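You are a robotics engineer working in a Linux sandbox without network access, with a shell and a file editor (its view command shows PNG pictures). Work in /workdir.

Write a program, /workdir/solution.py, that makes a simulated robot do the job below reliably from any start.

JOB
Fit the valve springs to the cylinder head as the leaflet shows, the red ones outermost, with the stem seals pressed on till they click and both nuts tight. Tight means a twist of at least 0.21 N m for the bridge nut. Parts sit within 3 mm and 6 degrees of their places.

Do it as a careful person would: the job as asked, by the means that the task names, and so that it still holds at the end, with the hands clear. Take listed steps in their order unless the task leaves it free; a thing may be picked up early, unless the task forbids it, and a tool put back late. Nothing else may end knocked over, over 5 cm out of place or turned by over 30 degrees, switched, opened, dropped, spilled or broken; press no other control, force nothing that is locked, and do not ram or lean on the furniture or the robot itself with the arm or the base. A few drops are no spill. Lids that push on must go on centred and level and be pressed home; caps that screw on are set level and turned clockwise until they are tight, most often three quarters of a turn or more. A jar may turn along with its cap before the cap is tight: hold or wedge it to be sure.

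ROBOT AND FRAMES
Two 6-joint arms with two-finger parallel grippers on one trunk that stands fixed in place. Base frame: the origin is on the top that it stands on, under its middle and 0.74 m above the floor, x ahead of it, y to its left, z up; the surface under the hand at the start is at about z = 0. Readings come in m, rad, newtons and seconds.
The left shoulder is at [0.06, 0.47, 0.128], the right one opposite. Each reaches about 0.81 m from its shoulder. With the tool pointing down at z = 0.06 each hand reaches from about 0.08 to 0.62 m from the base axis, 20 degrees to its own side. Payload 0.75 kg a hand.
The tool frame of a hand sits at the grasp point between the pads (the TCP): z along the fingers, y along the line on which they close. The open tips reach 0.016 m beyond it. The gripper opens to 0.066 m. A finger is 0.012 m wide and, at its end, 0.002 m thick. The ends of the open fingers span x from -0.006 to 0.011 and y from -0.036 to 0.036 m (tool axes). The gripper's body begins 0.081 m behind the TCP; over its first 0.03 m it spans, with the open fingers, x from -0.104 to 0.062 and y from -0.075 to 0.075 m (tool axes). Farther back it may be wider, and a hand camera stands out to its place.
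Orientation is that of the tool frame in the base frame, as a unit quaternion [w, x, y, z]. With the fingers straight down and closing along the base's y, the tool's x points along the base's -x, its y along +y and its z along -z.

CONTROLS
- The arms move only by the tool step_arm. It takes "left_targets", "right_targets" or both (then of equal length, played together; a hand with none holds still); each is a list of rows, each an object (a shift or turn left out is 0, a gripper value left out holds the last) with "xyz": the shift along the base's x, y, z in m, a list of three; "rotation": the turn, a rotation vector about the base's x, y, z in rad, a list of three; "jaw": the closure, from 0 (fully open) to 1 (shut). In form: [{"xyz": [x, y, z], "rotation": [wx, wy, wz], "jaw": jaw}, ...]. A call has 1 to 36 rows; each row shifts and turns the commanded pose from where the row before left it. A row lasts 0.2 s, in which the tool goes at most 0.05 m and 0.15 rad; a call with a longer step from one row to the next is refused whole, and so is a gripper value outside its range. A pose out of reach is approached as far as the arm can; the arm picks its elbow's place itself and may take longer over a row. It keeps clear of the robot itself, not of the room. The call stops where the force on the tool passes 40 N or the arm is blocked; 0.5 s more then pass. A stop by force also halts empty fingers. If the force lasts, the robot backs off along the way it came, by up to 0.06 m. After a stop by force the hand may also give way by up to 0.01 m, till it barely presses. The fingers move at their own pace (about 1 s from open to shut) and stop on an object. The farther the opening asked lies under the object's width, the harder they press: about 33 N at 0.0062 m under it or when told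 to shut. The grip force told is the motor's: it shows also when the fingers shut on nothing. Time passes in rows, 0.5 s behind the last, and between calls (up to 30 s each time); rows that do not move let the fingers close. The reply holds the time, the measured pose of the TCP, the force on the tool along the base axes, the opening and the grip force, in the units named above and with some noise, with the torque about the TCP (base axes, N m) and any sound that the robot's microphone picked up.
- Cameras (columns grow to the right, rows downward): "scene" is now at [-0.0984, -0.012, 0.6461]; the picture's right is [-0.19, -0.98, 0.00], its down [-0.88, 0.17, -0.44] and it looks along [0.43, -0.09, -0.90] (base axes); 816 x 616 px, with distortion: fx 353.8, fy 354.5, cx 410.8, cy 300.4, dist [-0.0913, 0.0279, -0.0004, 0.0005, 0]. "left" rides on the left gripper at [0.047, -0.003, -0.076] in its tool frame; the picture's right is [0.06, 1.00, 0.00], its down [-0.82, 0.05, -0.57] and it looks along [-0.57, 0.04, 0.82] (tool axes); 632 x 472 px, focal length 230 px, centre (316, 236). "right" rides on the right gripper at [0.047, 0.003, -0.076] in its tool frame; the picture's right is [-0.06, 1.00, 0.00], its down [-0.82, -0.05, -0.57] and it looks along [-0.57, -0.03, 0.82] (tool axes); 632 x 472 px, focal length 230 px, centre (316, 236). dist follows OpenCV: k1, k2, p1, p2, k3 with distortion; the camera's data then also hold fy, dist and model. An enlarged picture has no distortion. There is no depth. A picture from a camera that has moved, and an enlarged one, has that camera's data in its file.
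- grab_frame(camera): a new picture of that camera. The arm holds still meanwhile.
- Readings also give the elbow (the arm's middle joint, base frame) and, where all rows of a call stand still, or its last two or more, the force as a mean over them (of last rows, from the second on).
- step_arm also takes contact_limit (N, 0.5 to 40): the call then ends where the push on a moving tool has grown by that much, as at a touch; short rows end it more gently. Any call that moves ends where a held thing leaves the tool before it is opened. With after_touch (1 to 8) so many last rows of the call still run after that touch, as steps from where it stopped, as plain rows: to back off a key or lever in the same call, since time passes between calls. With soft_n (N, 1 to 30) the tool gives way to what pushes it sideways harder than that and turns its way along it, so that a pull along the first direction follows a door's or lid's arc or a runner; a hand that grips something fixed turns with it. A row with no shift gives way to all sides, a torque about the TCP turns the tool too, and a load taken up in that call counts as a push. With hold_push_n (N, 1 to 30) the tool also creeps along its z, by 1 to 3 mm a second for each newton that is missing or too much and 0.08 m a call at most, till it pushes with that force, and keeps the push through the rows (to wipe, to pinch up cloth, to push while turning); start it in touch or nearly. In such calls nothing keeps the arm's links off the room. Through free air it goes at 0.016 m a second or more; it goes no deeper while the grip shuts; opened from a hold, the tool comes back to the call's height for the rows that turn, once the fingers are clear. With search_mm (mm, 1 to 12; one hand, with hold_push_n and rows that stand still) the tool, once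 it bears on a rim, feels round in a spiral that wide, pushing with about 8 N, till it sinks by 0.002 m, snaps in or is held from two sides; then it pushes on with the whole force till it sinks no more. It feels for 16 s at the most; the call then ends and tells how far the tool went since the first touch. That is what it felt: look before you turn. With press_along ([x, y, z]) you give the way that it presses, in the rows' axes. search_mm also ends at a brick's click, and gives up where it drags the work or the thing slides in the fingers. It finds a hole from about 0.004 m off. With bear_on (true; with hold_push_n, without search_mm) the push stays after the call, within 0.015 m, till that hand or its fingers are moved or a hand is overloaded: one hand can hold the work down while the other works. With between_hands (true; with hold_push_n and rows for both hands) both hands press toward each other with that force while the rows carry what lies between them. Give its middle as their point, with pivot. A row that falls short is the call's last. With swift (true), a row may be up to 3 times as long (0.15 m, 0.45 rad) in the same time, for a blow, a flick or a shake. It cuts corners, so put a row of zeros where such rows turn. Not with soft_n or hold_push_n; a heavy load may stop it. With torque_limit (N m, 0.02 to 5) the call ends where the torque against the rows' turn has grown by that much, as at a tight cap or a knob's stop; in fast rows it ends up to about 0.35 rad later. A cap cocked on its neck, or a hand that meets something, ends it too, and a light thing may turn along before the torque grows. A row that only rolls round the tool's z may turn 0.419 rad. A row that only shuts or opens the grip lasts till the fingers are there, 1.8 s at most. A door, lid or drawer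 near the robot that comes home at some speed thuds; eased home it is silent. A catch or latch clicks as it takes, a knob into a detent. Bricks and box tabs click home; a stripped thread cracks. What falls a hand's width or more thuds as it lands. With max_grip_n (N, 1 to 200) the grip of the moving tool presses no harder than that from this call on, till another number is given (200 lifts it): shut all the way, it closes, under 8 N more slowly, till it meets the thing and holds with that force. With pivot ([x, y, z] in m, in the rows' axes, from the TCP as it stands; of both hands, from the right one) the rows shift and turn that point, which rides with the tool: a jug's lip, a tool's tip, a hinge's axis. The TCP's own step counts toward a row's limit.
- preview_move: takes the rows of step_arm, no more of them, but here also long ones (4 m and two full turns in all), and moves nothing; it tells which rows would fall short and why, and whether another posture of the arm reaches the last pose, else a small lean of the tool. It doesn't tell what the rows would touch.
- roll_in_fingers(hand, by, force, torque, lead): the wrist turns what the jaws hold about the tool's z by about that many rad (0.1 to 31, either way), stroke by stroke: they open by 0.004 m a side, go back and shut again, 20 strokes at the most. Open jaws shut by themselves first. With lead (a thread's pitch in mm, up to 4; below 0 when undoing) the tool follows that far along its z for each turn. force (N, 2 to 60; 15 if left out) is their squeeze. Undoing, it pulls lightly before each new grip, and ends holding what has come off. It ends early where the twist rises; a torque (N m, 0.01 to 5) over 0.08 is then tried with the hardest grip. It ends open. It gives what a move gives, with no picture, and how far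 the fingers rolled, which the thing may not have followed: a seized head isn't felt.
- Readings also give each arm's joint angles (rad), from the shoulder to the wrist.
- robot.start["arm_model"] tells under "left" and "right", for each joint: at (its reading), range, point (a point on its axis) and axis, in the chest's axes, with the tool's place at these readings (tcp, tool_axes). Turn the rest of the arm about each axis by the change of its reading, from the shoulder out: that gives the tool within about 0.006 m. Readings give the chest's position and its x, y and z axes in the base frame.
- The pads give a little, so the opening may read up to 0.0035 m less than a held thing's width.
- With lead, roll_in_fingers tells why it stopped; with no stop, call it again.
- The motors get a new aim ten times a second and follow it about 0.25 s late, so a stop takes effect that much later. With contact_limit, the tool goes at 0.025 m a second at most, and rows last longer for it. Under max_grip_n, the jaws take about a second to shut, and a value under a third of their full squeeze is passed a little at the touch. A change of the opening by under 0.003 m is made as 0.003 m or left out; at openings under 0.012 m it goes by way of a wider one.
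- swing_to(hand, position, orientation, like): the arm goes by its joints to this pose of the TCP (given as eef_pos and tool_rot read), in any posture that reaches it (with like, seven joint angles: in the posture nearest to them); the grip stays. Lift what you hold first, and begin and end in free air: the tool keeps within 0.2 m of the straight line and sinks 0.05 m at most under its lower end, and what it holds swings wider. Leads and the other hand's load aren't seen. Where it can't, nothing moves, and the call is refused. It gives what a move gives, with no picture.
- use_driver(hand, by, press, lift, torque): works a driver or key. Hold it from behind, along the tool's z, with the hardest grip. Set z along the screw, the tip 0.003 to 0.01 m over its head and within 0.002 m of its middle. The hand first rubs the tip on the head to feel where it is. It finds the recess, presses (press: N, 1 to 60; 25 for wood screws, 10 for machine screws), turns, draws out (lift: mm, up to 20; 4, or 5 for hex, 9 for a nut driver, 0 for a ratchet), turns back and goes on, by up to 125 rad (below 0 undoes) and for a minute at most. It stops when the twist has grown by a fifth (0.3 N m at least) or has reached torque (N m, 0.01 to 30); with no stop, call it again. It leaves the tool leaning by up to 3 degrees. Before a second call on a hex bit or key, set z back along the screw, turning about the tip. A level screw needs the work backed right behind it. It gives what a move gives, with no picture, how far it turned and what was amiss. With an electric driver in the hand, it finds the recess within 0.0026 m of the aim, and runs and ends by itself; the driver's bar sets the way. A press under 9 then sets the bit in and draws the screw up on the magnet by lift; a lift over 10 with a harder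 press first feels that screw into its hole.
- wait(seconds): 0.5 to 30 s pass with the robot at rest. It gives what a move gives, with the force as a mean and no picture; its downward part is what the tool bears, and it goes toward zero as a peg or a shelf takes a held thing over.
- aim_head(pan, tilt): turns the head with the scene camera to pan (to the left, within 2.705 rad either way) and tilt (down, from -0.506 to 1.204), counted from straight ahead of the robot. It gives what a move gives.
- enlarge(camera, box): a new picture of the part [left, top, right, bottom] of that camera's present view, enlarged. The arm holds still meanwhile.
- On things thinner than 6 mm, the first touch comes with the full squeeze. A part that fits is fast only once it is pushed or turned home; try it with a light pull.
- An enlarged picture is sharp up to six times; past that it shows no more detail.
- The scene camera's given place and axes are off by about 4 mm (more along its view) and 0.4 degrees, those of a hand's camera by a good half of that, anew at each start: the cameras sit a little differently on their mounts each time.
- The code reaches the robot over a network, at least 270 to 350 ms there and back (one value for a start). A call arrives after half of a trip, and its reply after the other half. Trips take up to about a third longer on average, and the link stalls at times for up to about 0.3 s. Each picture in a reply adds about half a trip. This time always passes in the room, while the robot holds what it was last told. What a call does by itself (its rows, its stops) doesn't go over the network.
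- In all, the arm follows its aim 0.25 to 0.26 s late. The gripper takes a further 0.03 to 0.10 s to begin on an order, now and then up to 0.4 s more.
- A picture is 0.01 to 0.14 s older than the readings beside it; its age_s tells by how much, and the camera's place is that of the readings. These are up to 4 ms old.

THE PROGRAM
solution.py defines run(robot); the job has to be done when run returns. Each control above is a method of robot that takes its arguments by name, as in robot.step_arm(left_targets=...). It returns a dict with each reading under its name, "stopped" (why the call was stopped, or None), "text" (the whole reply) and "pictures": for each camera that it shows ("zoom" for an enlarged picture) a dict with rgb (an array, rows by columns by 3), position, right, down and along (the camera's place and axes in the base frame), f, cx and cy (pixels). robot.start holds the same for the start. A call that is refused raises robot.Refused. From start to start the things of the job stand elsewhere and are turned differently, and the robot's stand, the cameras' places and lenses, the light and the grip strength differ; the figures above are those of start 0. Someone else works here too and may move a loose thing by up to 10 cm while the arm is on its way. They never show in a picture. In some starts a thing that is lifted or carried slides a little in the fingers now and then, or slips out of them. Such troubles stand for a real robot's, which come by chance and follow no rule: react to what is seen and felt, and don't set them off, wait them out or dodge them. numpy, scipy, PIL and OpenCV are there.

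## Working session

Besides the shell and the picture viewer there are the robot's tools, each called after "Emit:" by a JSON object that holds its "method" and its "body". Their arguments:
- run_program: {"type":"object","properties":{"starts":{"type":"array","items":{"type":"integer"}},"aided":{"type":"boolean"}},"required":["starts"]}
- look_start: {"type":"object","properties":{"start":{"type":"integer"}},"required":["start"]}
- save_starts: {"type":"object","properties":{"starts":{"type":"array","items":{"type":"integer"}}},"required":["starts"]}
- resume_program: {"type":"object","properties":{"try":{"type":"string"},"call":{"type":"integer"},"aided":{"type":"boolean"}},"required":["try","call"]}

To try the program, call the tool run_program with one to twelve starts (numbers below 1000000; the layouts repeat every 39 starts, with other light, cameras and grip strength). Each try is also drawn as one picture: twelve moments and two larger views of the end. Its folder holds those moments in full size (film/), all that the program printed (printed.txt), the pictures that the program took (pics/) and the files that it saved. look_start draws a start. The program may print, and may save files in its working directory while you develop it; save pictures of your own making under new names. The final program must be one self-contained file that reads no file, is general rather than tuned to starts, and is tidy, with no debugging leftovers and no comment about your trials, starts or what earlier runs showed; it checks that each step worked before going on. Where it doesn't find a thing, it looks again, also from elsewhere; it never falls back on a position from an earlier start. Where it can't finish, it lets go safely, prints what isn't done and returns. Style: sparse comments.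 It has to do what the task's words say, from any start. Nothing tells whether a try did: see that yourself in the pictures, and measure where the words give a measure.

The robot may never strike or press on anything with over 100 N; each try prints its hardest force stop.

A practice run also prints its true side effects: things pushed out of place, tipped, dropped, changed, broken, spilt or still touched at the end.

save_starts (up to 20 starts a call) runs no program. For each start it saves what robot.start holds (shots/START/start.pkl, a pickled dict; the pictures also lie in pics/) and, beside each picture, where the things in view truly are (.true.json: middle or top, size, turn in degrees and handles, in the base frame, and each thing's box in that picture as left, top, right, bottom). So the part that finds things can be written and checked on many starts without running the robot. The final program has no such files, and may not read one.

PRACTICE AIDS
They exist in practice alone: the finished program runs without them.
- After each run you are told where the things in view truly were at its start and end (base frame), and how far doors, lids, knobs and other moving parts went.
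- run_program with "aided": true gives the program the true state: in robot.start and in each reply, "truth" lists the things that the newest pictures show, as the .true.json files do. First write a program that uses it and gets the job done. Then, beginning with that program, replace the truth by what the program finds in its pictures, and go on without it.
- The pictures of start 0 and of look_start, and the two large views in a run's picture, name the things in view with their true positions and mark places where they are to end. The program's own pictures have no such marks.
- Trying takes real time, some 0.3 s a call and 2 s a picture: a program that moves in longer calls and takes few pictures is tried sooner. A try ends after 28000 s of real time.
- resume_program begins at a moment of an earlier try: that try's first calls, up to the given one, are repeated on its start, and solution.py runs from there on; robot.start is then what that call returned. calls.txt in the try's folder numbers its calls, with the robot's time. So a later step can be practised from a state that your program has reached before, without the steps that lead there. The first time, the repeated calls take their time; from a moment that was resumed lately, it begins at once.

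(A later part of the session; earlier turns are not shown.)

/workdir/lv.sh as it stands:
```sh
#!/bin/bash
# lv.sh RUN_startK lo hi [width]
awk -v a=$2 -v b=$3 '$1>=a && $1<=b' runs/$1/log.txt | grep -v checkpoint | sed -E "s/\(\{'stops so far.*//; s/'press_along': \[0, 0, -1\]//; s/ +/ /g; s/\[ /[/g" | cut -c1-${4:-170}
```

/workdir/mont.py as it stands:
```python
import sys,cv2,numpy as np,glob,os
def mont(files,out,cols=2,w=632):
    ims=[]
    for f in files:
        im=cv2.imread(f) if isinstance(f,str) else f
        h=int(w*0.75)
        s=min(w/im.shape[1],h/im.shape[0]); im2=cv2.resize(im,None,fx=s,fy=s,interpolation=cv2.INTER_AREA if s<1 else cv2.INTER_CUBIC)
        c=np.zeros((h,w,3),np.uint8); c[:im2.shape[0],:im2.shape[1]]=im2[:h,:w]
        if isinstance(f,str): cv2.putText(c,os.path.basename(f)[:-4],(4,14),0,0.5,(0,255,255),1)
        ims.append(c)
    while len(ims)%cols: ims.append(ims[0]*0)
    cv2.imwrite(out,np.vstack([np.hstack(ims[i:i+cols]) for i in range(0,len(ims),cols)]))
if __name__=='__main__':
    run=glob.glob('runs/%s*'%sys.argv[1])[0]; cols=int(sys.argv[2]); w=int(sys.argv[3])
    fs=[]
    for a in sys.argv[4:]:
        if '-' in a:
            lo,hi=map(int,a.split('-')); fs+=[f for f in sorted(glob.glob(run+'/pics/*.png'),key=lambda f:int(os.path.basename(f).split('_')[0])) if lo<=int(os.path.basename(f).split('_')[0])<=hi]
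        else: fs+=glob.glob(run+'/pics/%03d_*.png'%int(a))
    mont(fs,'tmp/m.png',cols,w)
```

```bash
cd /workdir && cat dm.py && ./lv.sh 023_start16 480 495 190 | grep -E "sight|fitting|####|held" ; awk '$1>=486 && $1<=497' runs/023_start16/log.txt | grep -E "sight" | cut -c1-150; ./py dm.py 023_start16 2 760 624-637:sight
```

```text
# dm.py RUN cols w lo-hi|idx ... : montage of the drawn fits
import sys,glob,os
from mont import mont
run=glob.glob('runs/%s*'%sys.argv[1])[0]; fs=[]
al=sorted(glob.glob(run+'/dr/*.jpg'))
for a in sys.argv[4:]:
    tag=''
    if ':' in a: a,tag=a.split(':')
    lo,hi=map(int,(a+'-'+a).split('-')[:2]); fs+=[f for f in al if lo<=int(os.path.basename(f)[:4])<=hi and tag in f]
mont(fs,'tmp/m.png',int(sys.argv[2]),int(sys.argv[3]))
 480 877 ##### advance nut 113 attempt 0
 483 885 sight retainer board 0.33 13 [-0. -1.21 0.66 0. 0.11 -0.13]
 491 900 held [4.33 -0.03 13.97] [0.8 0. -0.61] width 28.2
 491 900 fitting cost 1.1 right lean 53
 493 908 sight head 0.27 7 [-0.78 0.42 0.45 1.67 0.25 0.35]
 493 908 sight head 0.03 32 [-0.54 -1.87 -1.57 2.13 -0.57 0.38]
 493   908   sight head 0.27 7 [-0.78  0.42  0.45  1.67  0.25  0.35]
 493   908   sight head 0.03 32 [-0.54 -1.87 -1.57  2.13 -0.57  0.38]
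```

```bash
cd /workdir && cat src/c_things.py src/d_chart.py
```

```text
# ---------------------------------------------------------------- the things of the job

class Solid:
    """A box (three half sizes in mm) or a drum (radius and half height), for keeping clear of."""

    def __init__(self, half, pose, loose=False):
        self.half, self.pose, self.loose = np.array(half) * MM, pose, loose

    def at(self, pose):
        return Solid(self.half / MM, pose @ self.pose, self.loose)

    def gap(self, points):
        local = carry(inv(self.pose), points)
        if len(self.half) == 2:
            local = np.stack([norm(local[..., :2]), local[..., 2]], -1)
        beyond = abs(local) - self.half
        return norm(beyond.clip(0)) + beyond.max(-1).clip(None, 0)

    def may_hide(self, part, eye):
        """Whether it lies on the eye's side of a plane that parts it from the part."""
        gap = self.gap(part.middle)
        away = unit(self.gap(part.middle + np.eye(3) * MM) - self.gap(part.middle - np.eye(3) * MM))
        return ((part.middle - part.hull) @ away).max() - 2 * MM < gap < min(0.1, away @ (part.middle - eye))

    @property
    def corners(self):
        if len(self.half) == 2:
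            return carry(self.pose, np.vstack([circle(16) * self.half[0] + UP * z * self.half[1] for z in (-1, 1)]))
        return carry(self.pose, np.array(list(itertools.product((-1, 1), repeat=3))) * self.half)


def standing(half, x=0, y=0, z=0):
    return Solid(half, frame(pos=np.array([x, y, z + half[-1]]) * MM))


def gap_to(solids, points):
    return np.min([points[..., 2]] + [solid.gap(points) for solid in solids], axis=0)


class Fixture:
    """Something that stands level on the table, with its frame at a known height."""

    def __init__(self, name, shape, rough, solids, height=0.0):
        self.name, self.shape, self.rough, self.solids, self.height = name, shape, rough, solids, height


def board(name, half, top, pegs):
    pieces = [(Block(half + (7,)), UP * 7 * MM)]
    pieces += [(Lathe([(0, 14), (r, 14), (r, top), (0, top)], gap=2 * MM), np.array([x, y, 0]) * MM)
               for x, y, r in pegs]
    return Fixture(name, Group(pieces), Group(pieces),
                   [standing(half + (27,), z=-40)] + [standing((r, top / 2), x, y) for x, y, r in pegs])


def cylinder_head():
    post = Lathe([(0, 0), (9.2, 0), (9.2, 1.5), (5.2, 1.5), (5.2, 13.3), (4.8, 13.7), (2.5, 13.7),
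                  (2.5, 41.2), (2, 41.7), (0, 41.7)], gap=2 * MM)
    stud = Lathe([(0, 0), (3.9, 0), (3.9, 67.8), (3, 68.7), (0, 68.7)], gap=2 * MM)
    labels = [[(-36 + 6 * a, y + 9.9 * b, 0.1) for a, b in ((1, 1), (1, -1), (-1, -1), (-1, 1))] for y in STEMS]
    labels = [(corners[k - 1], corners[k]) for corners in labels for k in range(4)]
    deck = [((x, -108, 4), (x, 108, 4)) for x in (-59.7, -53.5, 53.5, 59.7)] \
        + [((-46, y, 0), (46, y, 0)) for y in (-125.1, 125.1)]
    shape = Group([(post, EY * y * MM) for y in STEMS] + [(stud, EY * y * MM) for y in STUDS]
                  + [(Wire(labels, 2 * MM), 0 * EY), (Wire(deck, 4 * MM), 0 * EY)])
    solids = [standing((63, 125, 36), z=-72), standing((75, 140, 27), z=-112)]
    solids += [standing((3.2, 112, 2), x) for x in (-56.6, 56.6)]
    solids += [standing(half, y=y) for y in STEMS for half in ((2.5, 20.85), (5.2, 6.85))]
    solids += [standing((3.9, 34.35), y=y) for y in STUDS]
    return Fixture("head", shape, Wire(labels + deck, 7 * MM), solids, 72 * MM)


def leaflet():
    lean = turn(EY * 27 * DEG)
    lines = [((0, -205, 3), (0, 205, 3))] + [(lean @ (-1.4, y, 8), lean @ (-1.4, y, 120)) for y in (-210, 210)]
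    card = Solid((30, 222, 155), frame(lean, lean @ (0.027, 0, 0.152)))
    return Fixture("leaflet", Wire(lines, 4 * MM), Wire(lines, 7 * MM), [card])


STEMS, STUDS = (75, 25, -25, -75), (113, -113)
HEAD, LEAFLET = cylinder_head(), leaflet()
BOARDS = (board("spring board", (60, 105), 18.5,
                [(x, y, r) for x, r in ((29.6, 8.5), (-33.5, 4.6)) for y in (-78, -26, 26, 78)]),
          board("retainer board", (80, 135), 21.5,
                [(-44.6, y, 3.1) for y in (110, 64, 18, -28)] + [(-51.6, -85, 4), (-1.7, -105, 4)]))
ROOM = [standing((112, 10), 60, y) for y in (-470, 470)] + [standing((75, 90), 60, y) for y in (-470, 470)] \
    + [standing((45, 200), -10), standing((20, 700, 300), 710)]


def directions(count):
    k = np.arange(count) + 0.5
    z = 1 - 2 * k / count
    return np.r_[[UP, -UP], np.c_[np.sqrt(1 - z * z)[:, None] * np.c_[np.cos(2.4 * k), np.sin(2.4 * k)], z]]


class Round:
    """A kind of round part; its z points up when it is fitted.

    It is held on its band. Its foot meets the stem or stud at entry and is home at seat, in mm over the deck;
    up to slack over that it may be let go.
    rests tells for each tilt at which it may be set down how many grips it then still takes.
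    """
    either_way, certain = False, 0.38

    def __init__(self, name, count, outline, tint, band, entry, seat, slack, rests):
        height = max(z for _, z in outline)
        self.entry, self.seat, self.rests = (entry + height / 2) * MM, (seat + height / 2) * MM, rests
        self.name, self.count, self.band = name, count, (np.array(band) - height / 2) * MM
        self.shape = self.detail = Lathe(outline, tint, (0.6 + height / 16) * MM if height < 20 else 1.5 * MM, -height / 2)
        self.radius, self.top, self.size = self.shape.radius, self.shape.top, self.shape.size
        self.pixel, self.span = self.size / 24, 16 * MM
        self.slack, self.ends = slack * MM, np.outer((-1, 1), UP * self.top)
        self.hull, self.solid = self.shape.hull, Solid((self.radius / MM, height / 2), frame(), True)

    def guesses(self, ray):
        return [shortest_turn(UP, axis) for axis in directions(180) if axis @ ray < 0.1 or not self.either_way]

    def variants(self, view, close, pose):
        pose = sweep(view, self.shape, nearby(view.eye, pose, (-7, 0, 7), (-12, -6, 0, 6, 12)), 3, 0.6, colour=0.3)[0][1]
        poses = nearby(view.eye, pose, (-8, -4, 0, 4, 8), (-6, -3, 0, 3, 6))
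        return [sweep(close, self.shape, poses, 9, colour=0)[0][1]]

    def alike(self, a, b):
        return angle(a[:3, 2], b[:3, 2]) < 20 * DEG


class Spring(Round):
    either_way, certain = True, 0.26

    def __init__(self, tint):
        tube = [(10.5, 0), (12.3, 0), (13, 0.7), (13, 39.3), (12.3, 40), (10.5, 40), (9.8, 39.3), (9.8, 0.7)]
        super().__init__(tint + " spring", 2, tube, tint, (0, 40), 41.7, 0, 2.4, {0: 1, 90: 1.4})
        self.detail = Coil(tint)

    def variants(self, view, close, pose):
        view, tint = close.facing(pose[:3, 3], 0.5 * MM, 1.5 * self.size), self.shape.tint
        whole, wire = Patch(view, view.blot(tint, 17, True)), Patch(view, view.tint(tint, True) > 0.5)
        ray, axis = unit(pose[:3, 3] - view.eye), pose[:3, 2]
        mirrored = axis_frame(axis - 2 * (axis @ ray) * ray, pose[:3, 3])
        poses = [whole.fit_outline(self.shape, start) for start in (pose, mirrored)]
        for scales in ((4, 3, 2, 2, 1.5), (2, 1.5, 1.5, 1, 1)):
            poses = np.concatenate([pose @ frame(about(UP, np.arange(4) * np.pi / 2)) for pose in poses])
            found = sorted((wire.fit_wire(self.detail, pose, scales) for pose in poses), key=lambda item: -item[0])
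            poses = [found[0][1]]
        return poses + [sweep(close, self.detail, poses[0] @ SPINS, 2, colour=0)[0][1]]


class Bar:
    """The bridge; its y runs along it."""
    name, count, either_way, certain = "bridge", 1, True, 0.38
    shape = detail = Block((17, 128, 5), [(y, 7.5) for y in STEMS] + [(y, 4.8) for y in STUDS], "orange")
    radius, top, size, pixel, span = 17 * MM, 5 * MM, shape.size, 1.8 * MM, 0.13
    hull = np.array(list(itertools.product((-17, 0, 17), range(-128, 129, 8), (-5, 5)))) * MM
    solid = Solid((17, 128, 5), frame(), True)
    entry, seat, slack, rests = 73.7 * MM, 50 * MM, 2.8 * MM, {0: 1}
    ends = np.outer(STUDS, EY * MM)

    def guesses(self, ray):
        return about(UP, np.arange(0, 180, 3) * DEG)

    def variants(self, view, close, pose):
        rolls = pose @ frame(about(EY, np.arange(-90, 90, 12) * DEG))
        poses = [shifted(roll @ frame(about(UP, a * DEG)), unit(pose[:3, 3] - view.eye) * depth * MM)
                 for roll in rolls for a in (-1.5, 0, 1.5) for depth in (-12, 0, 12)]
        return [sweep(view, self.shape, nearby(view.eye, pose, (-6, -3, 0, 3, 6), (-5, 0, 5)), 4, 0.6)[0][1]
                for _, pose in sweep(view, self.shape, poses, 10, 0.8)[:3]]

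    def alike(self, a, b):
        return abs(a[:3, 1] @ b[:3, 1]) > np.cos(4 * DEG)


SEAL = Round("seal", 4, [(6.28, 0), (7.6, 0), (7.6, 8), (6.2, 8), (7.2, 9), (7.2, 9.8), (7.6, 10.4), (7.2, 11), (7.2, 12),
                         (6.2, 13), (4.1, 13), (3.15, 12.05), (3.15, 8.95), (4.1, 8), (5.7, 8), (5.7, 0.57)],
             "green", (0, 12), 41.7, 6, 12, {0: 1, 90: 1.4, 180: 3})
RETAINER = Round("retainer", 4, [(4.9, 0), (8, 0), (9, 1), (9, 5), (12.86, 5), (13.4, 5.54), (13.4, 9.46), (12.86, 10),
                                 (5.43, 10), (3.9, 8.6), (3.9, 1)],
                 None, (5, 10), 41.7, 35, 2.6, {0: 1, 40: 1.3, 78: 1.8, 90: 2.4, 180: 4.2})
NUT = Round("nut", 2, [(4.95, 0), (8.45, 0), (9, 0.55), (9, 5), (14.45, 5), (15, 5.55), (15, 14.45), (14.45, 15),
                       (4.95, 15), (4.35, 14.25), (4.35, 0.75)], "brass", (5, 15), 68.7, 55, 10.5, {0: 1, 90: 2.2, 180: 4})
RED, BLUE, BRIDGE = Spring("red"), Spring("blue"), Bar()


class Part:
    def __init__(self, kind, pose, merit=0.0):
        self.kind, self.pose, self.merit = kind, pose, merit

    @property
    def middle(self):
        return self.pose[:3, 3]

    @property
    def solid(self):
        return self.kind.solid.at(self.pose)

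    @property
    def hull(self):
        return carry(self.pose, self.kind.hull)


# ---------------------------------------------------------------- where things and cameras truly are

SHOULDER = {"left": np.array([0.06, 0.47, 0.128]), "right": np.array([0.06, -0.47, 0.128])}
UPPER_ARM, UPPER_BEND, FOREARM, HAND = 0.30585, 0.19596, 0.3, 0.1997


def forward(side, joints):
    q = np.moveaxis(joints, -1, 0)
    upper = about(UP, q[0]) @ about(EY, q[1] + UPPER_BEND)
    fore = about(UP, q[0]) @ about(EY, q[1] + q[2])
    tool = fore @ about(UP, q[3]) @ about(EY, q[4]) @ about(UP, q[5])
    return frame(tool, SHOULDER[side] + upper[..., 2] * UPPER_ARM + fore[..., 2] * FOREARM + tool[..., 2] * HAND)


def backward(side, pose):
    """Joint angles with the elbow up; out of reach the arm is stretched."""
    x, y, z = np.moveaxis(pose[..., :3, 3] - pose[..., :3, 2] * HAND - SHOULDER[side], -1, 0)
    elbow = np.arccos(((x * x + y * y + z * z - UPPER_ARM ** 2 - FOREARM ** 2) / (2 * UPPER_ARM * FOREARM)).clip(-1, 1))
    lean = np.arctan2(np.hypot(x, y), z) - np.arctan2(FOREARM * np.sin(elbow), UPPER_ARM + FOREARM * np.cos(elbow))
    swing = np.arctan2(y, x)
    w = about(EY, -lean - elbow) @ about(UP, -swing) @ pose[..., :3, :3]
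    return np.stack([swing, lean - UPPER_BEND, elbow + UPPER_BEND, np.arctan2(w[..., 1, 2], w[..., 0, 2]),
                     np.arccos(w[..., 2, 2].clip(-1, 1)), np.arctan2(w[..., 2, 1], -w[..., 2, 0])], -1)


class Chart:
    """One running estimate of the joints' offsets, the scene camera's error and the fixtures' places."""

    def __init__(self):
        offsets = np.array([1, 1, 1, 2, 2, 3]) * DEG
        doubts = {"left": offsets, "right": offsets, "scene": np.repeat((6 * MM, 0.4 * DEG), 3)}
        doubts.update({fixture: (0.03, 0.03, 0.1) for fixture in (HEAD, LEAFLET) + BOARDS})
        ends = np.cumsum([len(doubt) for doubt in doubts.values()])
        self.slots = {key: slice(end - len(doubt), end) for (key, doubt), end in zip(doubts.items(), ends)}
        self.doubt = np.diag(np.concatenate(list(doubts.values())) ** 2)
        self.state = np.zeros(len(self.doubt))
        self.known = []

    def __getitem__(self, key):
        return self.state[self.slots[key]]

    def place(self, fixture):
        x, y, yaw = self[fixture]
        return frame(turn(UP * yaw), (x, y, fixture.height))

    def enter(self, fixture, pose):
        slot = self.slots[fixture]
        self.state[slot] = *pose[:2, 3], heading(pose)
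        self.doubt[slot], self.doubt[:, slot] = 0, 0
        self.doubt[slot, slot] = np.diag([0.03, 0.03, 0.1]) ** 2
        self.known += [fixture] * (fixture not in self.known)

    def solids(self):
        return ROOM + [solid.at(self.place(fixture)) for fixture in self.known for solid in fixture.solids]

    def learn(self, fixture, camera, seen, information):
        """Takes in a sighting; camera() gives the camera's pose under the present estimate."""
        relative, start = inv(camera()) @ seen, self.state.copy()
        noise = inv(information + spread(0.05, 0.5)) + inv(spread(0.5 * MM, 0.003))

        def miss(state):
            self.state = state
            return twist(camera() @ relative, self.place(fixture))

        state = start
        for _ in range(2):
            error = miss(state)
            slope = np.transpose([(miss(state + 1e-6 * step) - error) / 1e-6 for step in np.eye(len(state))])
            gain = self.doubt @ slope.T @ inv(slope @ self.doubt @ slope.T + noise)
            state = start - gain @ (error + slope @ (start - state))
        self.state, self.doubt = state, self.doubt - gain @ slope @ self.doubt
        self.doubt = (self.doubt + self.doubt.T) / 2

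    def loosen(self, side, fixture):
        """Allows for offsets that change with the posture, and for boards that shift."""
        slot = self.slots[side]
        self.doubt[slot, slot] += np.diag([0.5, 0.7, 0.7, 1, 1, 1]) ** 2 * 1e-6
        if fixture is not HEAD:
            slot = self.slots[fixture]
            self.doubt[slot, slot] += np.diag([MM, MM, 0.005]) ** 2


# ---------------------------------------------------------------- finding things

SURE, LIKELY = 0.18, 0.05
LEVEL = np.diag(1 / np.array([0.03, 0.03, 1e-4, 1e-4, 1e-4, 0.2]) ** 2)


def from_above(shots, pixel_size):
    """Joins pictures from one spot into a view straight down on the table."""
    eye, size = shots[0].eye, (int(1.36 / pixel_size), int(0.88 / pixel_size))
    centre = (0.68 - eye[1]) / pixel_size, (0.74 - eye[0]) / pixel_size
    rgb, weight = np.zeros(size[::-1] + (3,), np.uint8), np.zeros(size[::-1], np.float32)
    for shot in shots:
        view = shot.redrawn(np.c_[-EY, -EX, -UP], eye[2] / pixel_size, centre, size)
        share = np.minimum(cv2.distanceTransform(view.clear, cv2.DIST_L2, 3), 60)
        rgb, weight = cv2.blendLinear(rgb, view.rgb, weight, share), weight + share
    view.rgb = rgb
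    view.clear = cv2.erode((weight > 0.5).astype(np.uint8), np.ones((9, 9)))
    return view


def locate(view, fixture, around, span):
    """A fixture's place in a view from above, and how well it agrees."""
    coarse, fine = view.scaled(2.2 * MM), view.scaled(0.8 * MM)
    poses = [frame(turn(UP * a * DEG), (*around, fixture.height)) for a in range(-30, 31, 2)]
    found = []
    for _, pose in sweep(coarse, fixture.rough, poses, int(span / 0.0022), 0.8, True)[:3]:
        poses = [pose @ frame(turn(UP * a * DEG)) for a in (-1, 0, 1)]
        pose = sweep(fine, fixture.shape, poses, 14, 1.0, True)[0][1]
        pose, _ = fit(fine, fixture.shape, pose, (4, 3, 2), LEVEL)
        found.append((agreement(fine, fixture.shape, pose, 2), pose))
    return max(found, key=lambda item: item[0])


def judged(view, close, kind, pose):
    merit = agreement(close, kind.detail, pose) * explained(close, kind.detail, pose, kind.hull)
    return Part(kind, pose, merit * (filled(view, kind.shape, pose) if kind.shape.tint else 1))


def close_up(shot, kind, point):
    native = norm(point - shot.eye) * (unit(point - shot.eye) @ shot.pose[:3, 2]) ** 1.5 / shot.f
    return shot.facing(point, max(kind.detail.grain, 0.7 * native), (1.5 if isinstance(kind, Spring) else 1.3) * kind.size)


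def recognise(shot, kind, poses, span, solids, tries):
    """The part that best explains the picture, starting from these poses and up to span beside them."""
    view = shot.facing(np.mean([pose[:3, 3] for pose in poses], 0), kind.pixel, span + 1.3 * kind.size)
    solids = [solid for solid in solids if solid.gap(poses[0][:3, 3]) < 0.08]

    def refined(pose, vary=True):
        close, part = close_up(shot, kind, pose[:3, 3]), Part(kind, pose)
        for solid in solids:
            if solid.may_hide(part, shot.eye):
                close.hide(solid.corners, 2)
        return [judged(view, close, kind, fit(close, kind.detail, variant, (4, 2.5, 2, 1.5, 1.5), spread(0.006, 0.2))[0])
                for variant in (kind.variants(view, close, pose) if vary else [pose])]

    def rank(part):
        return part.merit * (1.15 if abs(np.sin(2 * angle(part.pose[:3, 2], UP))) < 0.15 else 1)

    tried, found = [], refined(poses[0], False)
    for _, pose in itertools.chain.from_iterable(
            sweep(view, kind.shape, some, int(span / kind.pixel), level=span > 0.03) for some in (poses[:1], poses)):
        if len(tried) >= tries or any(part.merit > kind.certain for part in found):
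            break
        if not any(kind.alike(pose, other) and norm(view.pixels(pose[:3, 3]) - view.pixels(other[:3, 3])) < 8 for other in tried):
            tried.append(pose)
            found += refined(pose)
    best = max(found, key=rank)
    return best if best.merit > kind.certain else max([best] + refined(best.pose), key=rank)


def rested(part, solids, shifts, doubt):
    """The shift, of those given, that best lets the part lie on what is there."""
    hull = part.hull[::2]
    near = [solid for solid in solids if solid.gap(part.middle) < part.kind.size + norm(shifts).max()]
    gaps = gap_to(near, hull + shifts[:, None]).min(1)
    below = gap_to(near, np.r_[part.middle[:2], hull[:, 2].min()] + shifts)
    return shifts[(abs(gaps) / (0.3 * MM) + below.clip(0) / (2 * MM) + (norm(shifts) / doubt) ** 2).argmin()]


def spot(view, kind):
    """Where in the view a part of this kind most likely lies: by its colour and by edges that run all ways."""
    blur = 0.7 * kind.radius * view.f / view.eye[2]
    ways = view.slopes[..., 1:] * view.clear[..., None]
    both = cv2.GaussianBlur(np.dstack([norm(ways), ways]), (0, 0), blur)
    mark = both[..., 0] - norm(both[..., 1:])
    if kind.shape.tint:
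        blot = view.blot(kind.shape.tint, 7)
        mark *= cv2.GaussianBlur(blot, (0, 0), blur) - cv2.GaussianBlur(blot, (0, 0), 2.5 * blur)
    return np.array(np.unravel_index(mark.argmax(), mark.shape)[::-1]) if mark.max() > 0.02 else None


def lying_about(view, coarse, kind, solids, count):
    """Up to count parts of this kind in a view from above; each is then left out of the coarse view."""
    found, rest = [], coarse.copy()
    for _ in range(count + 5):
        pixel = spot(rest, kind)
        if pixel is None or sum(part.merit > SURE for part in found) >= count:
            break
        line = rest.at_height(pixel, np.arange(0.13, -0.003, -0.002)[:, None])
        point = line[(gap_to(solids, line - UP * kind.top) < 0).argmax()]
        part = recognise(view, kind, [frame(rot, point) for rot in kind.guesses(rest.ray(pixel))], kind.span, solids, 4)
        along = np.arange(-30, 31)[:, None] * MM * unit(part.middle - view.eye)
        part.pose = shifted(part.pose, rested(part, solids, along, 8 * MM))
        rest.hide(point + circle(12) * kind.radius)
        if part.merit > LIKELY and all(norm(part.middle - other.middle) > kind.top for other in found):
            found.append(part)
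            rest.hide(part.hull, 2)
    found = sorted(found, key=lambda part: -part.merit)[:count]
    for part in found:
        coarse.hide(part.hull, 2)
        view.hide(part.hull)
    return found
```

View /workdir/tmp/m.png

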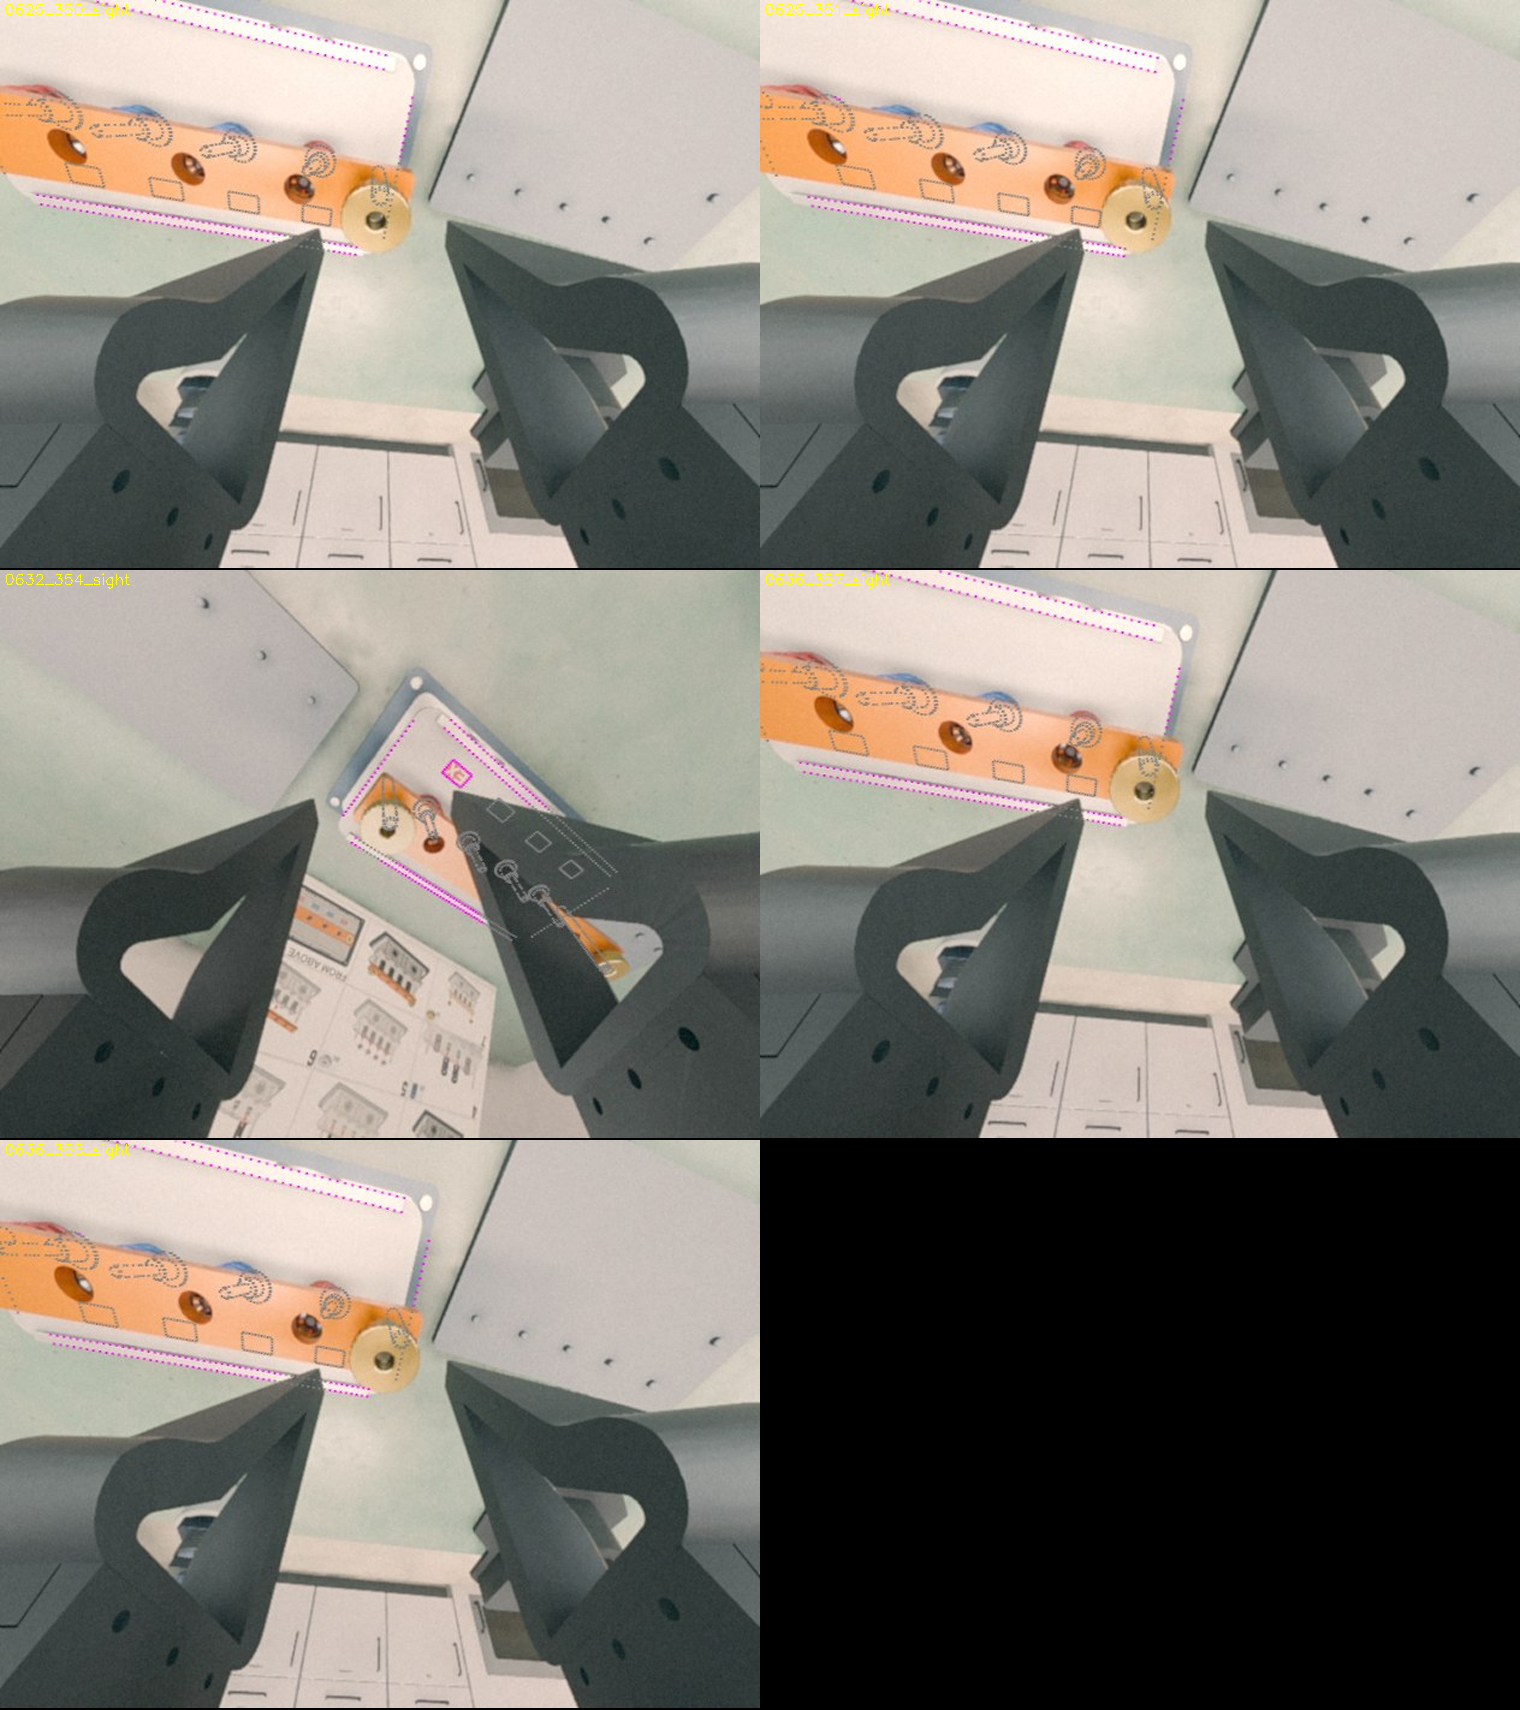

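```bash
cd /workdir && cat src/b_vision.py
```

```text
# ---------------------------------------------------------------- pictures

# hue, its tolerance and the least saturation
TINTS = {"green": (142, 21, 0.44), "red": (2, 14, 0.35), "blue": (208, 14, 0.52),
         "brass": (52, 22, 0.14), "orange": (27, 12, 0.36)}


class Shot:
    """A picture with its lens and its place in the room."""

    def __init__(self, rgb, f, centre, pose):
        self.rgb, self.f, self.centre, self.pose = rgb, f, np.array(centre), pose
        self.clear = np.ones(rgb.shape[:2], np.uint8)

    @classmethod
    def of(cls, picture):
        axes = Rotation.from_matrix(np.c_[picture["right"], picture["down"], picture["along"]])
        return cls(picture["rgb"], picture["f"], (picture["cx"] - 0.5, picture["cy"] - 0.5),
                   frame(axes.as_matrix(), picture["position"]))

    @property
    def eye(self):
        return self.pose[:3, 3]

    def pixels(self, points):
        p = (points - self.eye) @ self.pose[:3, :3]
        return p[..., :2] / np.maximum(p[..., 2:], 5 * MM) * self.f + self.centre

    def ray(self, pixel):
        return unit(self.pose[:3, :3] @ np.r_[(pixel - self.centre) / self.f, 1])

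    def at_height(self, pixel, z):
        ray = self.ray(pixel)
        return self.eye + ray * (z - self.eye[2]) / ray[2]

    def box(self, points):
        """The smallest part of the picture, of the picture's shape, that shows these points."""
        size = np.array(self.rgb.shape[1::-1])
        pixels = self.pixels(points).clip(0, size)
        half = size / 2 * np.clip((np.ptp(pixels, axis=0) / size).max(), 1 / 6, 0.99)
        middle = ((pixels.min(0) + pixels.max(0)) / 2).clip(half, size - half)
        return np.r_[middle - half, middle + half].clip(0).tolist()

    def hide(self, points, margin=0):
        """Leaves the part of the picture that these points cover out of all fits."""
        hull = cv2.convexHull(self.pixels(points).clip(-2e4, 2e4).round().astype(np.int32))
        cv2.fillConvexPoly(self.clear, hull, 0)
        if margin:
            cv2.polylines(self.clear, [hull], True, 0, 2 * int(margin) + 1)

    def copy(self, masks=True):
        shot = copy.copy(self)
        shot.clear = self.clear.copy() if masks else np.ones_like(self.clear)
        return shot

    def covered(self, points, margin=0):
        rest = self.copy(masks=False)
        rest.hide(points, margin)
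        return self.clear * (1 - rest.clear)

    def redrawn(self, rot, f, centre, size):
        """What another lens at the same spot would show."""
        def lens(f, c):
            return np.array([[f, 0, c[0]], [0, f, c[1]], [0, 0, 1]])

        warp = lens(f, centre) @ rot.T @ self.pose[:3, :3] @ np.linalg.inv(lens(self.f, self.centre))
        rgb = cv2.GaussianBlur(self.rgb, (0, 0), 0.4 * self.f / f) if self.f > 1.3 * f else self.rgb
        shot = Shot(cv2.warpPerspective(rgb, warp, size, borderMode=cv2.BORDER_REPLICATE),
                    f, centre, frame(rot, self.eye))
        shot.clear = cv2.warpPerspective(self.clear, warp, size, flags=cv2.INTER_NEAREST)
        return shot

    def scaled(self, pixel_size):
        k = self.eye[2] / pixel_size / self.f
        return self.redrawn(self.pose[:3, :3], self.f * k, self.centre * k,
                            (int(self.rgb.shape[1] * k), int(self.rgb.shape[0] * k)))

    def facing(self, point, pixel_size, half):
        rot = shortest_turn(self.pose[:3, 2], point - self.eye) @ self.pose[:3, :3]
        half = int(half / pixel_size)
        return self.redrawn(rot, norm(point - self.eye) / pixel_size, (half, half), (2 * half + 1,) * 2)

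    @cached_property
    def slopes(self):
        """The colour gradient's square, and its direction as a doubled angle (0 in grain)."""
        smooth = cv2.GaussianBlur(self.rgb.astype(np.float32), (0, 0), 0.8)
        gx, gy = (cv2.Sobel(smooth, -1, a, 1 - a, scale=1 / 8) for a in (1, 0))
        xx, xy, yy = (np.einsum("ijk,ijk->ij", a, b) for a, b in ((gx, gx), (gx, gy), (gy, gy)))
        power = xx + yy
        grain = 4 * np.median(power[::3, ::3]) + 2
        return np.dstack([power, (xx - yy) / (power + grain), 2 * xy / (power + grain)])

    @cached_property
    def ridges(self):
        """The gradient's direction where it is steeper than round about."""
        power = self.slopes[..., 0]
        return self.slopes[..., 1:] * (power / (cv2.GaussianBlur(power, (0, 0), 2) + 1) - 0.6).clip(0, 1.3)[..., None]

    def tint(self, name, pale=False):
        """How far each pixel has this colour; if pale, any will do that stands out well from the rest."""
        hue, width, least = TINTS[name]
        smooth = cv2.GaussianBlur(self.rgb.astype(np.float32), (0, 0), 0.8)
        h, s, v = cv2.split(cv2.cvtColor(smooth + 5, cv2.COLOR_RGB2HSV))
        alike = np.clip(3 - 2 * abs((h - hue + 180) % 360 - 180) / width, 0, 1)
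        strong = (s - least) / 0.12
        if pale:
            strong = np.maximum(strong, (s * v - 36 - 0.7 * np.percentile(alike * s * v, 60)) / 12)
        return alike * np.clip(strong + 0.5, 0, 1) * self.clear

    def blot(self, name, gap, pale=False):
        """The patches of this colour, with gaps of so many pixels closed."""
        disc = cv2.getStructuringElement(cv2.MORPH_ELLIPSE, (int(gap) | 1,) * 2)
        mask = cv2.morphologyEx(self.tint(name, pale), cv2.MORPH_CLOSE, disc) > 0.4
        return ndimage.binary_fill_holes(mask).astype(np.float32)

    def sample(self, layer, pixels):
        u, v = (np.ascontiguousarray(np.atleast_2d(pixels[..., k]), np.float32) for k in (0, 1))
        return cv2.remap(layer, u, v, cv2.INTER_LINEAR)


def distinct(points, tangents, eye, gap):
    """Thins edges out where several of them fall together for this eye."""
    rays = unit(points - eye)
    across = unit(np.cross(rays, tangents))
    off, along = (norm(eye) * ways @ rays.T for ways in (across, np.cross(across, rays)))
    crowd = (np.exp(-(off / (0.3 * MM)) ** 2) * (1 - abs(along) / gap).clip(0)).sum(1)
    kept = np.arange(len(points)) * 0.618 % 1 < 1.2 / crowd
    return points[kept], tangents[kept]


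class Wire:
    """Straight edges, given by their ends in mm."""
    tint = None

    def __init__(self, lines, gap):
        points, tangents = [], []
        for a, b in np.array(lines) * MM:
            count = max(1, round(norm(b - a) / gap))
            points += [a + (b - a) * (k + 0.5) / count for k in range(count)]
            tangents += [unit(b - a)] * count
        self.points, self.tangents = np.array(points), np.array(tangents)

    def edges(self, eye):
        return self.points, self.tangents


class Lathe:
    """A body of revolution about z, given by its outline (radius, height) in mm."""

    def __init__(self, outline, tint=None, gap=1.5 * MM, foot=0):
        self.outline, self.tint, self.gap = (np.array(outline) + (0, foot)) * MM, tint, gap
        self.radius, self.top = self.outline.max(0)
        self.bottom = self.outline[:, 1].min()
        self.size = np.hypot(self.radius, self.top)
        self.grain = self.size / 100
        self.hull = np.vstack([circle(24) * r + UP * z for r, z in self.outline])
        matter = np.zeros(self.cells(self.outline).max(0)[::-1] + 3, np.uint8)
        self.matter = cv2.erode(cv2.fillPoly(matter, [self.cells(self.outline)], 1), np.ones((3, 3)))
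        self.views = {}

    def cells(self, outline):
        return ((outline - (0, self.bottom)) * 1e4 + (0, 1)).round().astype(np.int32)

    def holds(self, points):
        col, row = np.moveaxis(self.cells(np.stack([norm(points[..., :2]), points[..., 2]], -1)), -1, 0)
        return self.matter[row.clip(0, len(self.matter) - 1), col.clip(0, self.matter.shape[1] - 1)] > 0

    def shown(self, points, tangents, eye):
        points, tangents = np.vstack(points), np.vstack(tangents)
        rays = points[:, None] + unit(eye - points)[:, None] * (np.linspace(0.09, 1, 36) ** 2 * 0.04)[:, None]
        free = ~self.holds(rays).any(1)
        return distinct(points[free], tangents[free], eye, self.gap)

    def seen_from(self, eye):
        points, tangents = [], []
        for (r, z), (r2, z2) in zip(self.outline, np.roll(self.outline, -1, 0)):
            if r > 0:
                ring = circle(int(2 * np.pi * r / self.gap))
                points.append(ring * r + UP * z)
                tangents.append(np.cross(UP, ring))
            if r == r2 and z2 > z + self.gap and eye[0] > r > 0:
                heights = np.arange(z + self.gap / 2, z2, self.gap)[:, None]
                for side in (-1, 1):
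                    points.append(turn(UP * side * np.arccos(r / eye[0])) @ EX * r + UP * heights)
                    tangents.append(UP + 0 * heights)
        return self.shown(points, tangents, eye)

    def edges(self, eye):
        key = round(angle(eye, UP) / (2 * DEG)), round(np.log(norm(eye)) * 4)
        if key not in self.views:
            self.views[key] = self.seen_from(turn(EY * key[0] * 2 * DEG) @ UP * np.exp(key[1] / 4))
        rot = turn(UP * np.arctan2(eye[1], eye[0]))
        return tuple(a @ rot.T for a in self.views[key])


class Coil(Lathe):
    """A spring: two end rings and the wire between them."""
    RING = [(10.5, 16.9), (12.3, 16.9), (13, 17.6), (13, 19.3), (12.3, 20), (10.5, 20), (9.8, 19.3), (9.8, 17.6)]
    mean, wire, pitch = 11.4 * MM, 1.55 * MM, 7.45 * MM

    def __init__(self, tint):
        super().__init__(self.RING, tint, 2 * MM)
        end = self.top - self.wire
        self.core = np.vstack([self.helix(np.linspace(-end, end, 220))]
                              + [circle(44) * self.mean + UP * z for z in (-end, end)])

    def helix(self, z):
        phase = z / self.pitch * 2 * np.pi
        return np.c_[self.mean * np.cos(phase), self.mean * np.sin(phase), z]

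    def holds(self, points):
        x, y, z = np.moveaxis(points, -1, 0)
        beside = (z - self.pitch * (np.arctan2(y, x) / (2 * np.pi) - 0.5)) % self.pitch - self.pitch / 2
        in_wire = (np.hypot(np.hypot(x, y) - self.mean, beside) < 0.9 * self.wire) & (abs(z) < self.top - self.wire)
        return in_wire | super().holds(np.stack([x, y, abs(z)], -1))

    def edges(self, eye):
        ring = circle(32)
        points = [ring * r + UP * z * end for r, z in self.outline[2:7] for end in (-1, 1)]
        tangents = [np.cross(UP, ring)] * len(points)
        core = self.helix(np.linspace(-1, 1, 150) * (self.top - 3 * self.wire))
        along = unit(np.cross(UP, core) + UP * self.pitch / (2 * np.pi))
        aside = unit(np.cross(along, eye - core)) * self.wire
        return self.shown(points + [core + aside, core - aside], tangents + [along, along], eye)


class Block:
    """A box with upright holes; its half sizes and its holes (y, radius) in mm."""

    def __init__(self, half, holes=(), tint=None, gap=4 * MM):
        self.half, self.tint, self.gap = np.array(half) * MM, tint, gap
        corners = np.array(list(itertools.product((-1, 1), repeat=3)))
        self.hull, self.size = corners * self.half, norm(self.half)
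        self.grain = self.size / 300
        self.sides = [(a + b, Wire([(a * half, b * half)], gap))
                      for a, b in itertools.combinations(corners, 2) if (a != b).sum() == 1]
        self.holes = [(y * MM, r * MM) for y, r in holes]

    def edges(self, eye):
        found = [wire.edges(eye) for side, wire in self.sides if (side * eye > 2 * self.half).any()]
        for y, r in self.holes:
            ring = circle(int(12 * r / self.gap))
            found.append((ring * r + (0, y, np.sign(eye[2]) * self.half[2]), np.cross(UP, ring)))
        return tuple(np.vstack(column) for column in zip(*found))


class Group:
    """Several shapes, each at its offset."""
    tint = None

    def __init__(self, pieces):
        self.pieces = pieces

    def edges(self, eye):
        found = [(shape.edges(eye - at), at) for shape, at in self.pieces]
        return np.vstack([e[0] + at for e, at in found]), np.vstack([e[1] for e, _ in found])


def drawn(shot, shape, pose):
    """The shape's edge points in the room, their pixels and their normals in the picture."""
    points, tangents = shape.edges(carry(inv(pose), shot.eye))
    points = carry(pose, points)
    pixels = shot.pixels(points)
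    along = unit(shot.pixels(points + 1e-5 * tangents @ pose[:3, :3].T) - pixels)
    return points, pixels, along[:, ::-1] * (-1, 1)


def doubled(normals):
    return np.c_[normals[:, 0] ** 2 - normals[:, 1] ** 2, 2 * normals[:, 0] * normals[:, 1]]


def rim(pixels):
    """Which points lie on the outline, and the way out from each of them."""
    ways = circle(32)[:, :2]
    reach = pixels @ ways.T
    reach -= reach.max(0)
    outer = reach.max(1) > -0.01 * np.ptp(pixels, axis=0).max()
    return outer, ways[reach.argmax(1)[outer]]


def trace(shot, pixels, normals, reach):
    """For each edge point, how far off the picture's edge lies and how plain that is."""
    pace = max(0.5, reach / 10)
    steps = np.arange(-reach - pace, reach + 1.1 * pace, pace)
    grid = pixels[:, None] + steps[:, None] * normals[:, None]
    slopes = shot.sample(shot.slopes, grid)
    plain = np.einsum("nsk,nk->ns", slopes[..., 1:], doubled(normals))
    power = np.sqrt(slopes[..., 0] * (1 + plain).clip(0))
    before, middle, after = power[:, :-2], power[:, 1:-1], power[:, 2:]
    merit = ((middle >= before) & (middle > after) & (plain[:, 1:-1] > 0.25)) * plain[:, 1:-1] \
        * np.sqrt(middle) * np.exp(-1.5 * (steps[1:-1] / reach) ** 2)
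    best = np.arange(len(pixels)), merit.argmax(1)
    bend = np.minimum(before[best] + after[best] - 2 * middle[best], -1e-6)
    offset = steps[1:-1][best[1]] + pace * (0.5 * (before[best] - after[best]) / bend).clip(-1, 1)
    in_view = shot.sample(shot.clear, grid).all(1)
    return offset, plain[:, 1:-1][best] * (merit[best] > 0) * in_view, in_view


def pulled(shot, pose, points, normals, offset, trust, scale, prior, expected):
    """One robust step that moves the points' pixels by their offsets; gives the pose and its information."""
    local = (points - shot.eye) @ shot.pose[:3, :3]
    by_shift = np.c_[normals, -(normals * local[:, :2]).sum(1) / local[:, 2]] * shot.f / local[:, 2:]
    by_shift = by_shift @ shot.pose[:3, :3].T
    slope = np.c_[by_shift, np.cross(points - pose[:3, 3], by_shift)]
    step, pull = np.zeros(6), prior @ twist(expected, pose)
    for ease in (3, 2, 1, 1, 1):
        weight = trust / (1 + ((offset - slope @ step) / (scale * ease)) ** 2)
        weight *= min(1, 30 / (weight.sum() + 1e-9)) / scale ** 2
        information = slope.T @ (slope * weight[:, None])
        step = np.linalg.solve(information + prior, slope.T @ (weight * offset) + pull)
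    return twisted(pose, step), information


def fit(shot, shape, pose, reaches, prior=spread(0.03, 0.6), expected=None):
    """Draws the shape's edges onto those of the picture; gives the pose and its information."""
    expected = pose if expected is None else expected
    for reach in reaches:
        points, pixels, normals = drawn(shot, shape, pose)
        offset, plain, _ = trace(shot, pixels, normals, reach)
        pose, information = pulled(shot, pose, points, normals, offset, plain, max(0.45, reach / 4), prior, expected)
    return pose, information


class Patch:
    """The part of a picture that a mask marks, for shapes to be drawn onto."""

    def __init__(self, shot, mask):
        inside = mask.astype(np.uint8)
        gaps = [cv2.distanceTransform(side, cv2.DIST_L2, 5).clip(0, 99) for side in (1 - inside, inside)]
        beyond = cv2.GaussianBlur(gaps[0] - gaps[1], (0, 0), 0.8)
        clear = cv2.erode(shot.clear, np.ones((5, 5)), borderValue=0)
        self.shot, self.field = shot, np.dstack([beyond, clear, *np.gradient(beyond)[::-1]])
        border = np.argwhere((inside - cv2.erode(inside, np.ones((3, 3)))) * clear)[:, ::-1]
        self.border = border[::len(border) // 350 + 1]

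    def at(self, pixels):
        """How far the pixels lie beyond the patch, whether they are in view, and the way out."""
        field = self.shot.sample(self.field, pixels)[0]
        return field[:, 0], field[:, 1] > 0.9, unit(field[:, 2:])

    def fit_outline(self, shape, pose):
        shot, expected = self.shot, pose
        for scale in (4, 3, 3, 2, 2, 1.5, 1.5, 1):
            corners = carry(pose, shape.hull)
            order = cv2.convexHull(shot.pixels(corners).astype(np.float32), returnPoints=False)[:, 0]
            corners = corners[np.r_[order, order[0]]]
            way = np.r_[0, np.cumsum(norm(np.diff(shot.pixels(corners), axis=0)))]
            points = np.transpose([np.interp(np.linspace(0, way[-1], 80, False), way, column) for column in corners.T])
            pixels = shot.pixels(points)
            normals = unit(np.roll(pixels, -1, 0) - np.roll(pixels, 1, 0))[:, ::-1] * (1, -1)
            beyond, clear, out = self.at(pixels)
            trust = (out * normals).sum(1).clip(0) * clear * self.at(pixels - beyond[:, None] * normals)[1]
            pose, _ = pulled(shot, pose, points, normals, -beyond, trust, scale, spread(0.015, 0.4), expected)
        return pose

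    def fit_wire(self, coil, pose, scales):
        """Draws a coil's wire onto the patch; gives a score and the pose."""
        if len(self.border) < 20:
            return 0, pose
        shot, expected, (beyond, _, out) = self.shot, pose, self.at(self.border)
        border = self.border - out * beyond[:, None]
        for scale in scales:
            core = carry(pose, coil.core)
            pixels, radius = shot.pixels(core), coil.wire * shot.f / norm(core - shot.eye)
            gap, nearest = cKDTree(pixels).query(border)
            normals = unit(border - pixels[nearest])
            beyond, clear, away = self.at(pixels)
            beyond += 0.6 * radius
            bare = (beyond > 0) & clear
            offset = np.r_[gap - radius[nearest], beyond[bare]]
            trust = np.r_[0.1 + ((normals * out).sum(1) > 0), np.ones(bare.sum())]
            pose, _ = pulled(shot, pose, np.r_[core[nearest], core[bare]], np.r_[normals, -away[bare]],
                             offset, trust, scale, spread(0.015, 0.8), expected)
        return np.sum(1 / (1 + offset ** 2)) - bare.sum(), pose


def agreement(shot, shape, pose, reach=1.5):
    """The share of the shape's edges in view that the picture shows, in the direction that fares worst."""
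    _, pixels, normals = drawn(shot, shape, pose)
    offset, plain, in_view = trace(shot, pixels, normals, reach)
    weights = (normals @ circle(12)[:6, :2].T) ** 2 * in_view[:, None]
    return ((plain * np.exp(-(offset / reach) ** 2)) @ weights / (weights.sum(0) + 3 + 0.04 * in_view.sum())).min()


def nearby(eye, pose, tilts, depths):
    """The pose tilted by these degrees about its x and y, and moved by these mm away from the eye."""
    rots = turn([(a * DEG, b * DEG, 0) for a in tilts for b in tilts])
    return np.concatenate([shifted(pose @ frame(rots), unit(pose[:3, 3] - eye) * depth * MM) for depth in depths])


def sweep(shot, shape, poses, span, blur=1.0, level=False, colour=1.5):
    """Slides each pose across the picture by up to span pixels; gives (score, pose), best first."""
    ways = cv2.GaussianBlur(shot.ridges * shot.clear[..., None], (0, 0), blur)
    layers = [ways[..., 0], ways[..., 1]]
    if shape.tint and colour:
        layers.append(cv2.GaussianBlur(shot.blot(shape.tint, 7, True), (0, 0), blur))
    padded = np.pad(layers, ((0, 0), (2 * span + 1,) * 2, (2 * span + 1,) * 2))
    windows = np.lib.stride_tricks.sliding_window_view(padded, (2 * span + 1,) * 2, (1, 2))
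    grid = np.arange(-span, span + 1) / max(span, 1)
    far = 0.05 * (grid[:, None] ** 2 + grid ** 2)

    def summed(layer, pixels, weights):
        u, v = (pixels.round().astype(int) + span + 1).clip(0, np.array(windows.shape[2:0:-1]) - 1).T
        return np.tensordot(weights.astype(np.float32), windows[layer, v, u], 1)

    drawings = [drawn(shot, shape, pose)[1:] for pose in poses]
    usual, found = np.mean([len(pixels) for pixels, _ in drawings]), []
    for pose, (pixels, normals) in zip(poses, drawings):
        score = (sum(summed(k, pixels, doubled(normals)[:, k]) for k in (0, 1)) - 0.15 * len(pixels)) / usual - far
        if shape.tint and colour:
            outer, out = rim(pixels)
            beside = np.r_[pixels[outer] - 2 * out, pixels[outer] + 2 * out]
            score += summed(2, beside, np.repeat((colour, -colour), len(out)) / len(out))
        v, u = np.unravel_index(score.argmax(), score.shape)
        here = shot.pixels(pose[:3, 3])
        there = here + (u - span, v - span)
        if level:
            pose = frame(pose[:3, :3], shot.at_height(there, pose[2, 3]))
        else:
            swing = frame(shortest_turn(shot.ray(here), shot.ray(there)))
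            pose = shifted(swing @ shifted(pose, -shot.eye), shot.eye)
        found.append((score[v, u], pose))
    return sorted(found, key=lambda item: -item[0])


def explained(shot, shape, pose, hull):
    """The share of the picture's edges within the part's outline that the shape accounts for."""
    _, pixels, normals = drawn(shot, shape, pose)
    stroke = normals[:, ::-1] * (-1, 1) * 0.6 * shape.gap * shot.f / norm(pose[:3, 3] - shot.eye)
    lines = np.ones(shot.clear.shape, np.uint8)
    cv2.polylines(lines, np.stack([pixels - stroke, pixels + stroke], 1).round().astype(np.int32), False, 0)
    weight = shot.slopes[..., 0] ** 0.5 * norm(shot.slopes[..., 1:]) ** 2 * shot.covered(carry(pose, hull), 3)
    near = np.exp(-(cv2.distanceTransform(lines, cv2.DIST_L2, 3) / 2.5) ** 2)
    return (weight * near).sum() / (weight.sum() + 1e-6)


def filled(shot, shape, pose):
    """How far the shape's outline and the patch of its colour are the same."""
    inside, blot = shot.covered(carry(pose, shape.hull)), shot.blot(shape.tint, 7, True)
    near = cv2.dilate(inside, np.ones((15, 15)))
    return (blot * inside).sum() / (np.maximum(blot * near, inside).sum() + 1e-6)
```

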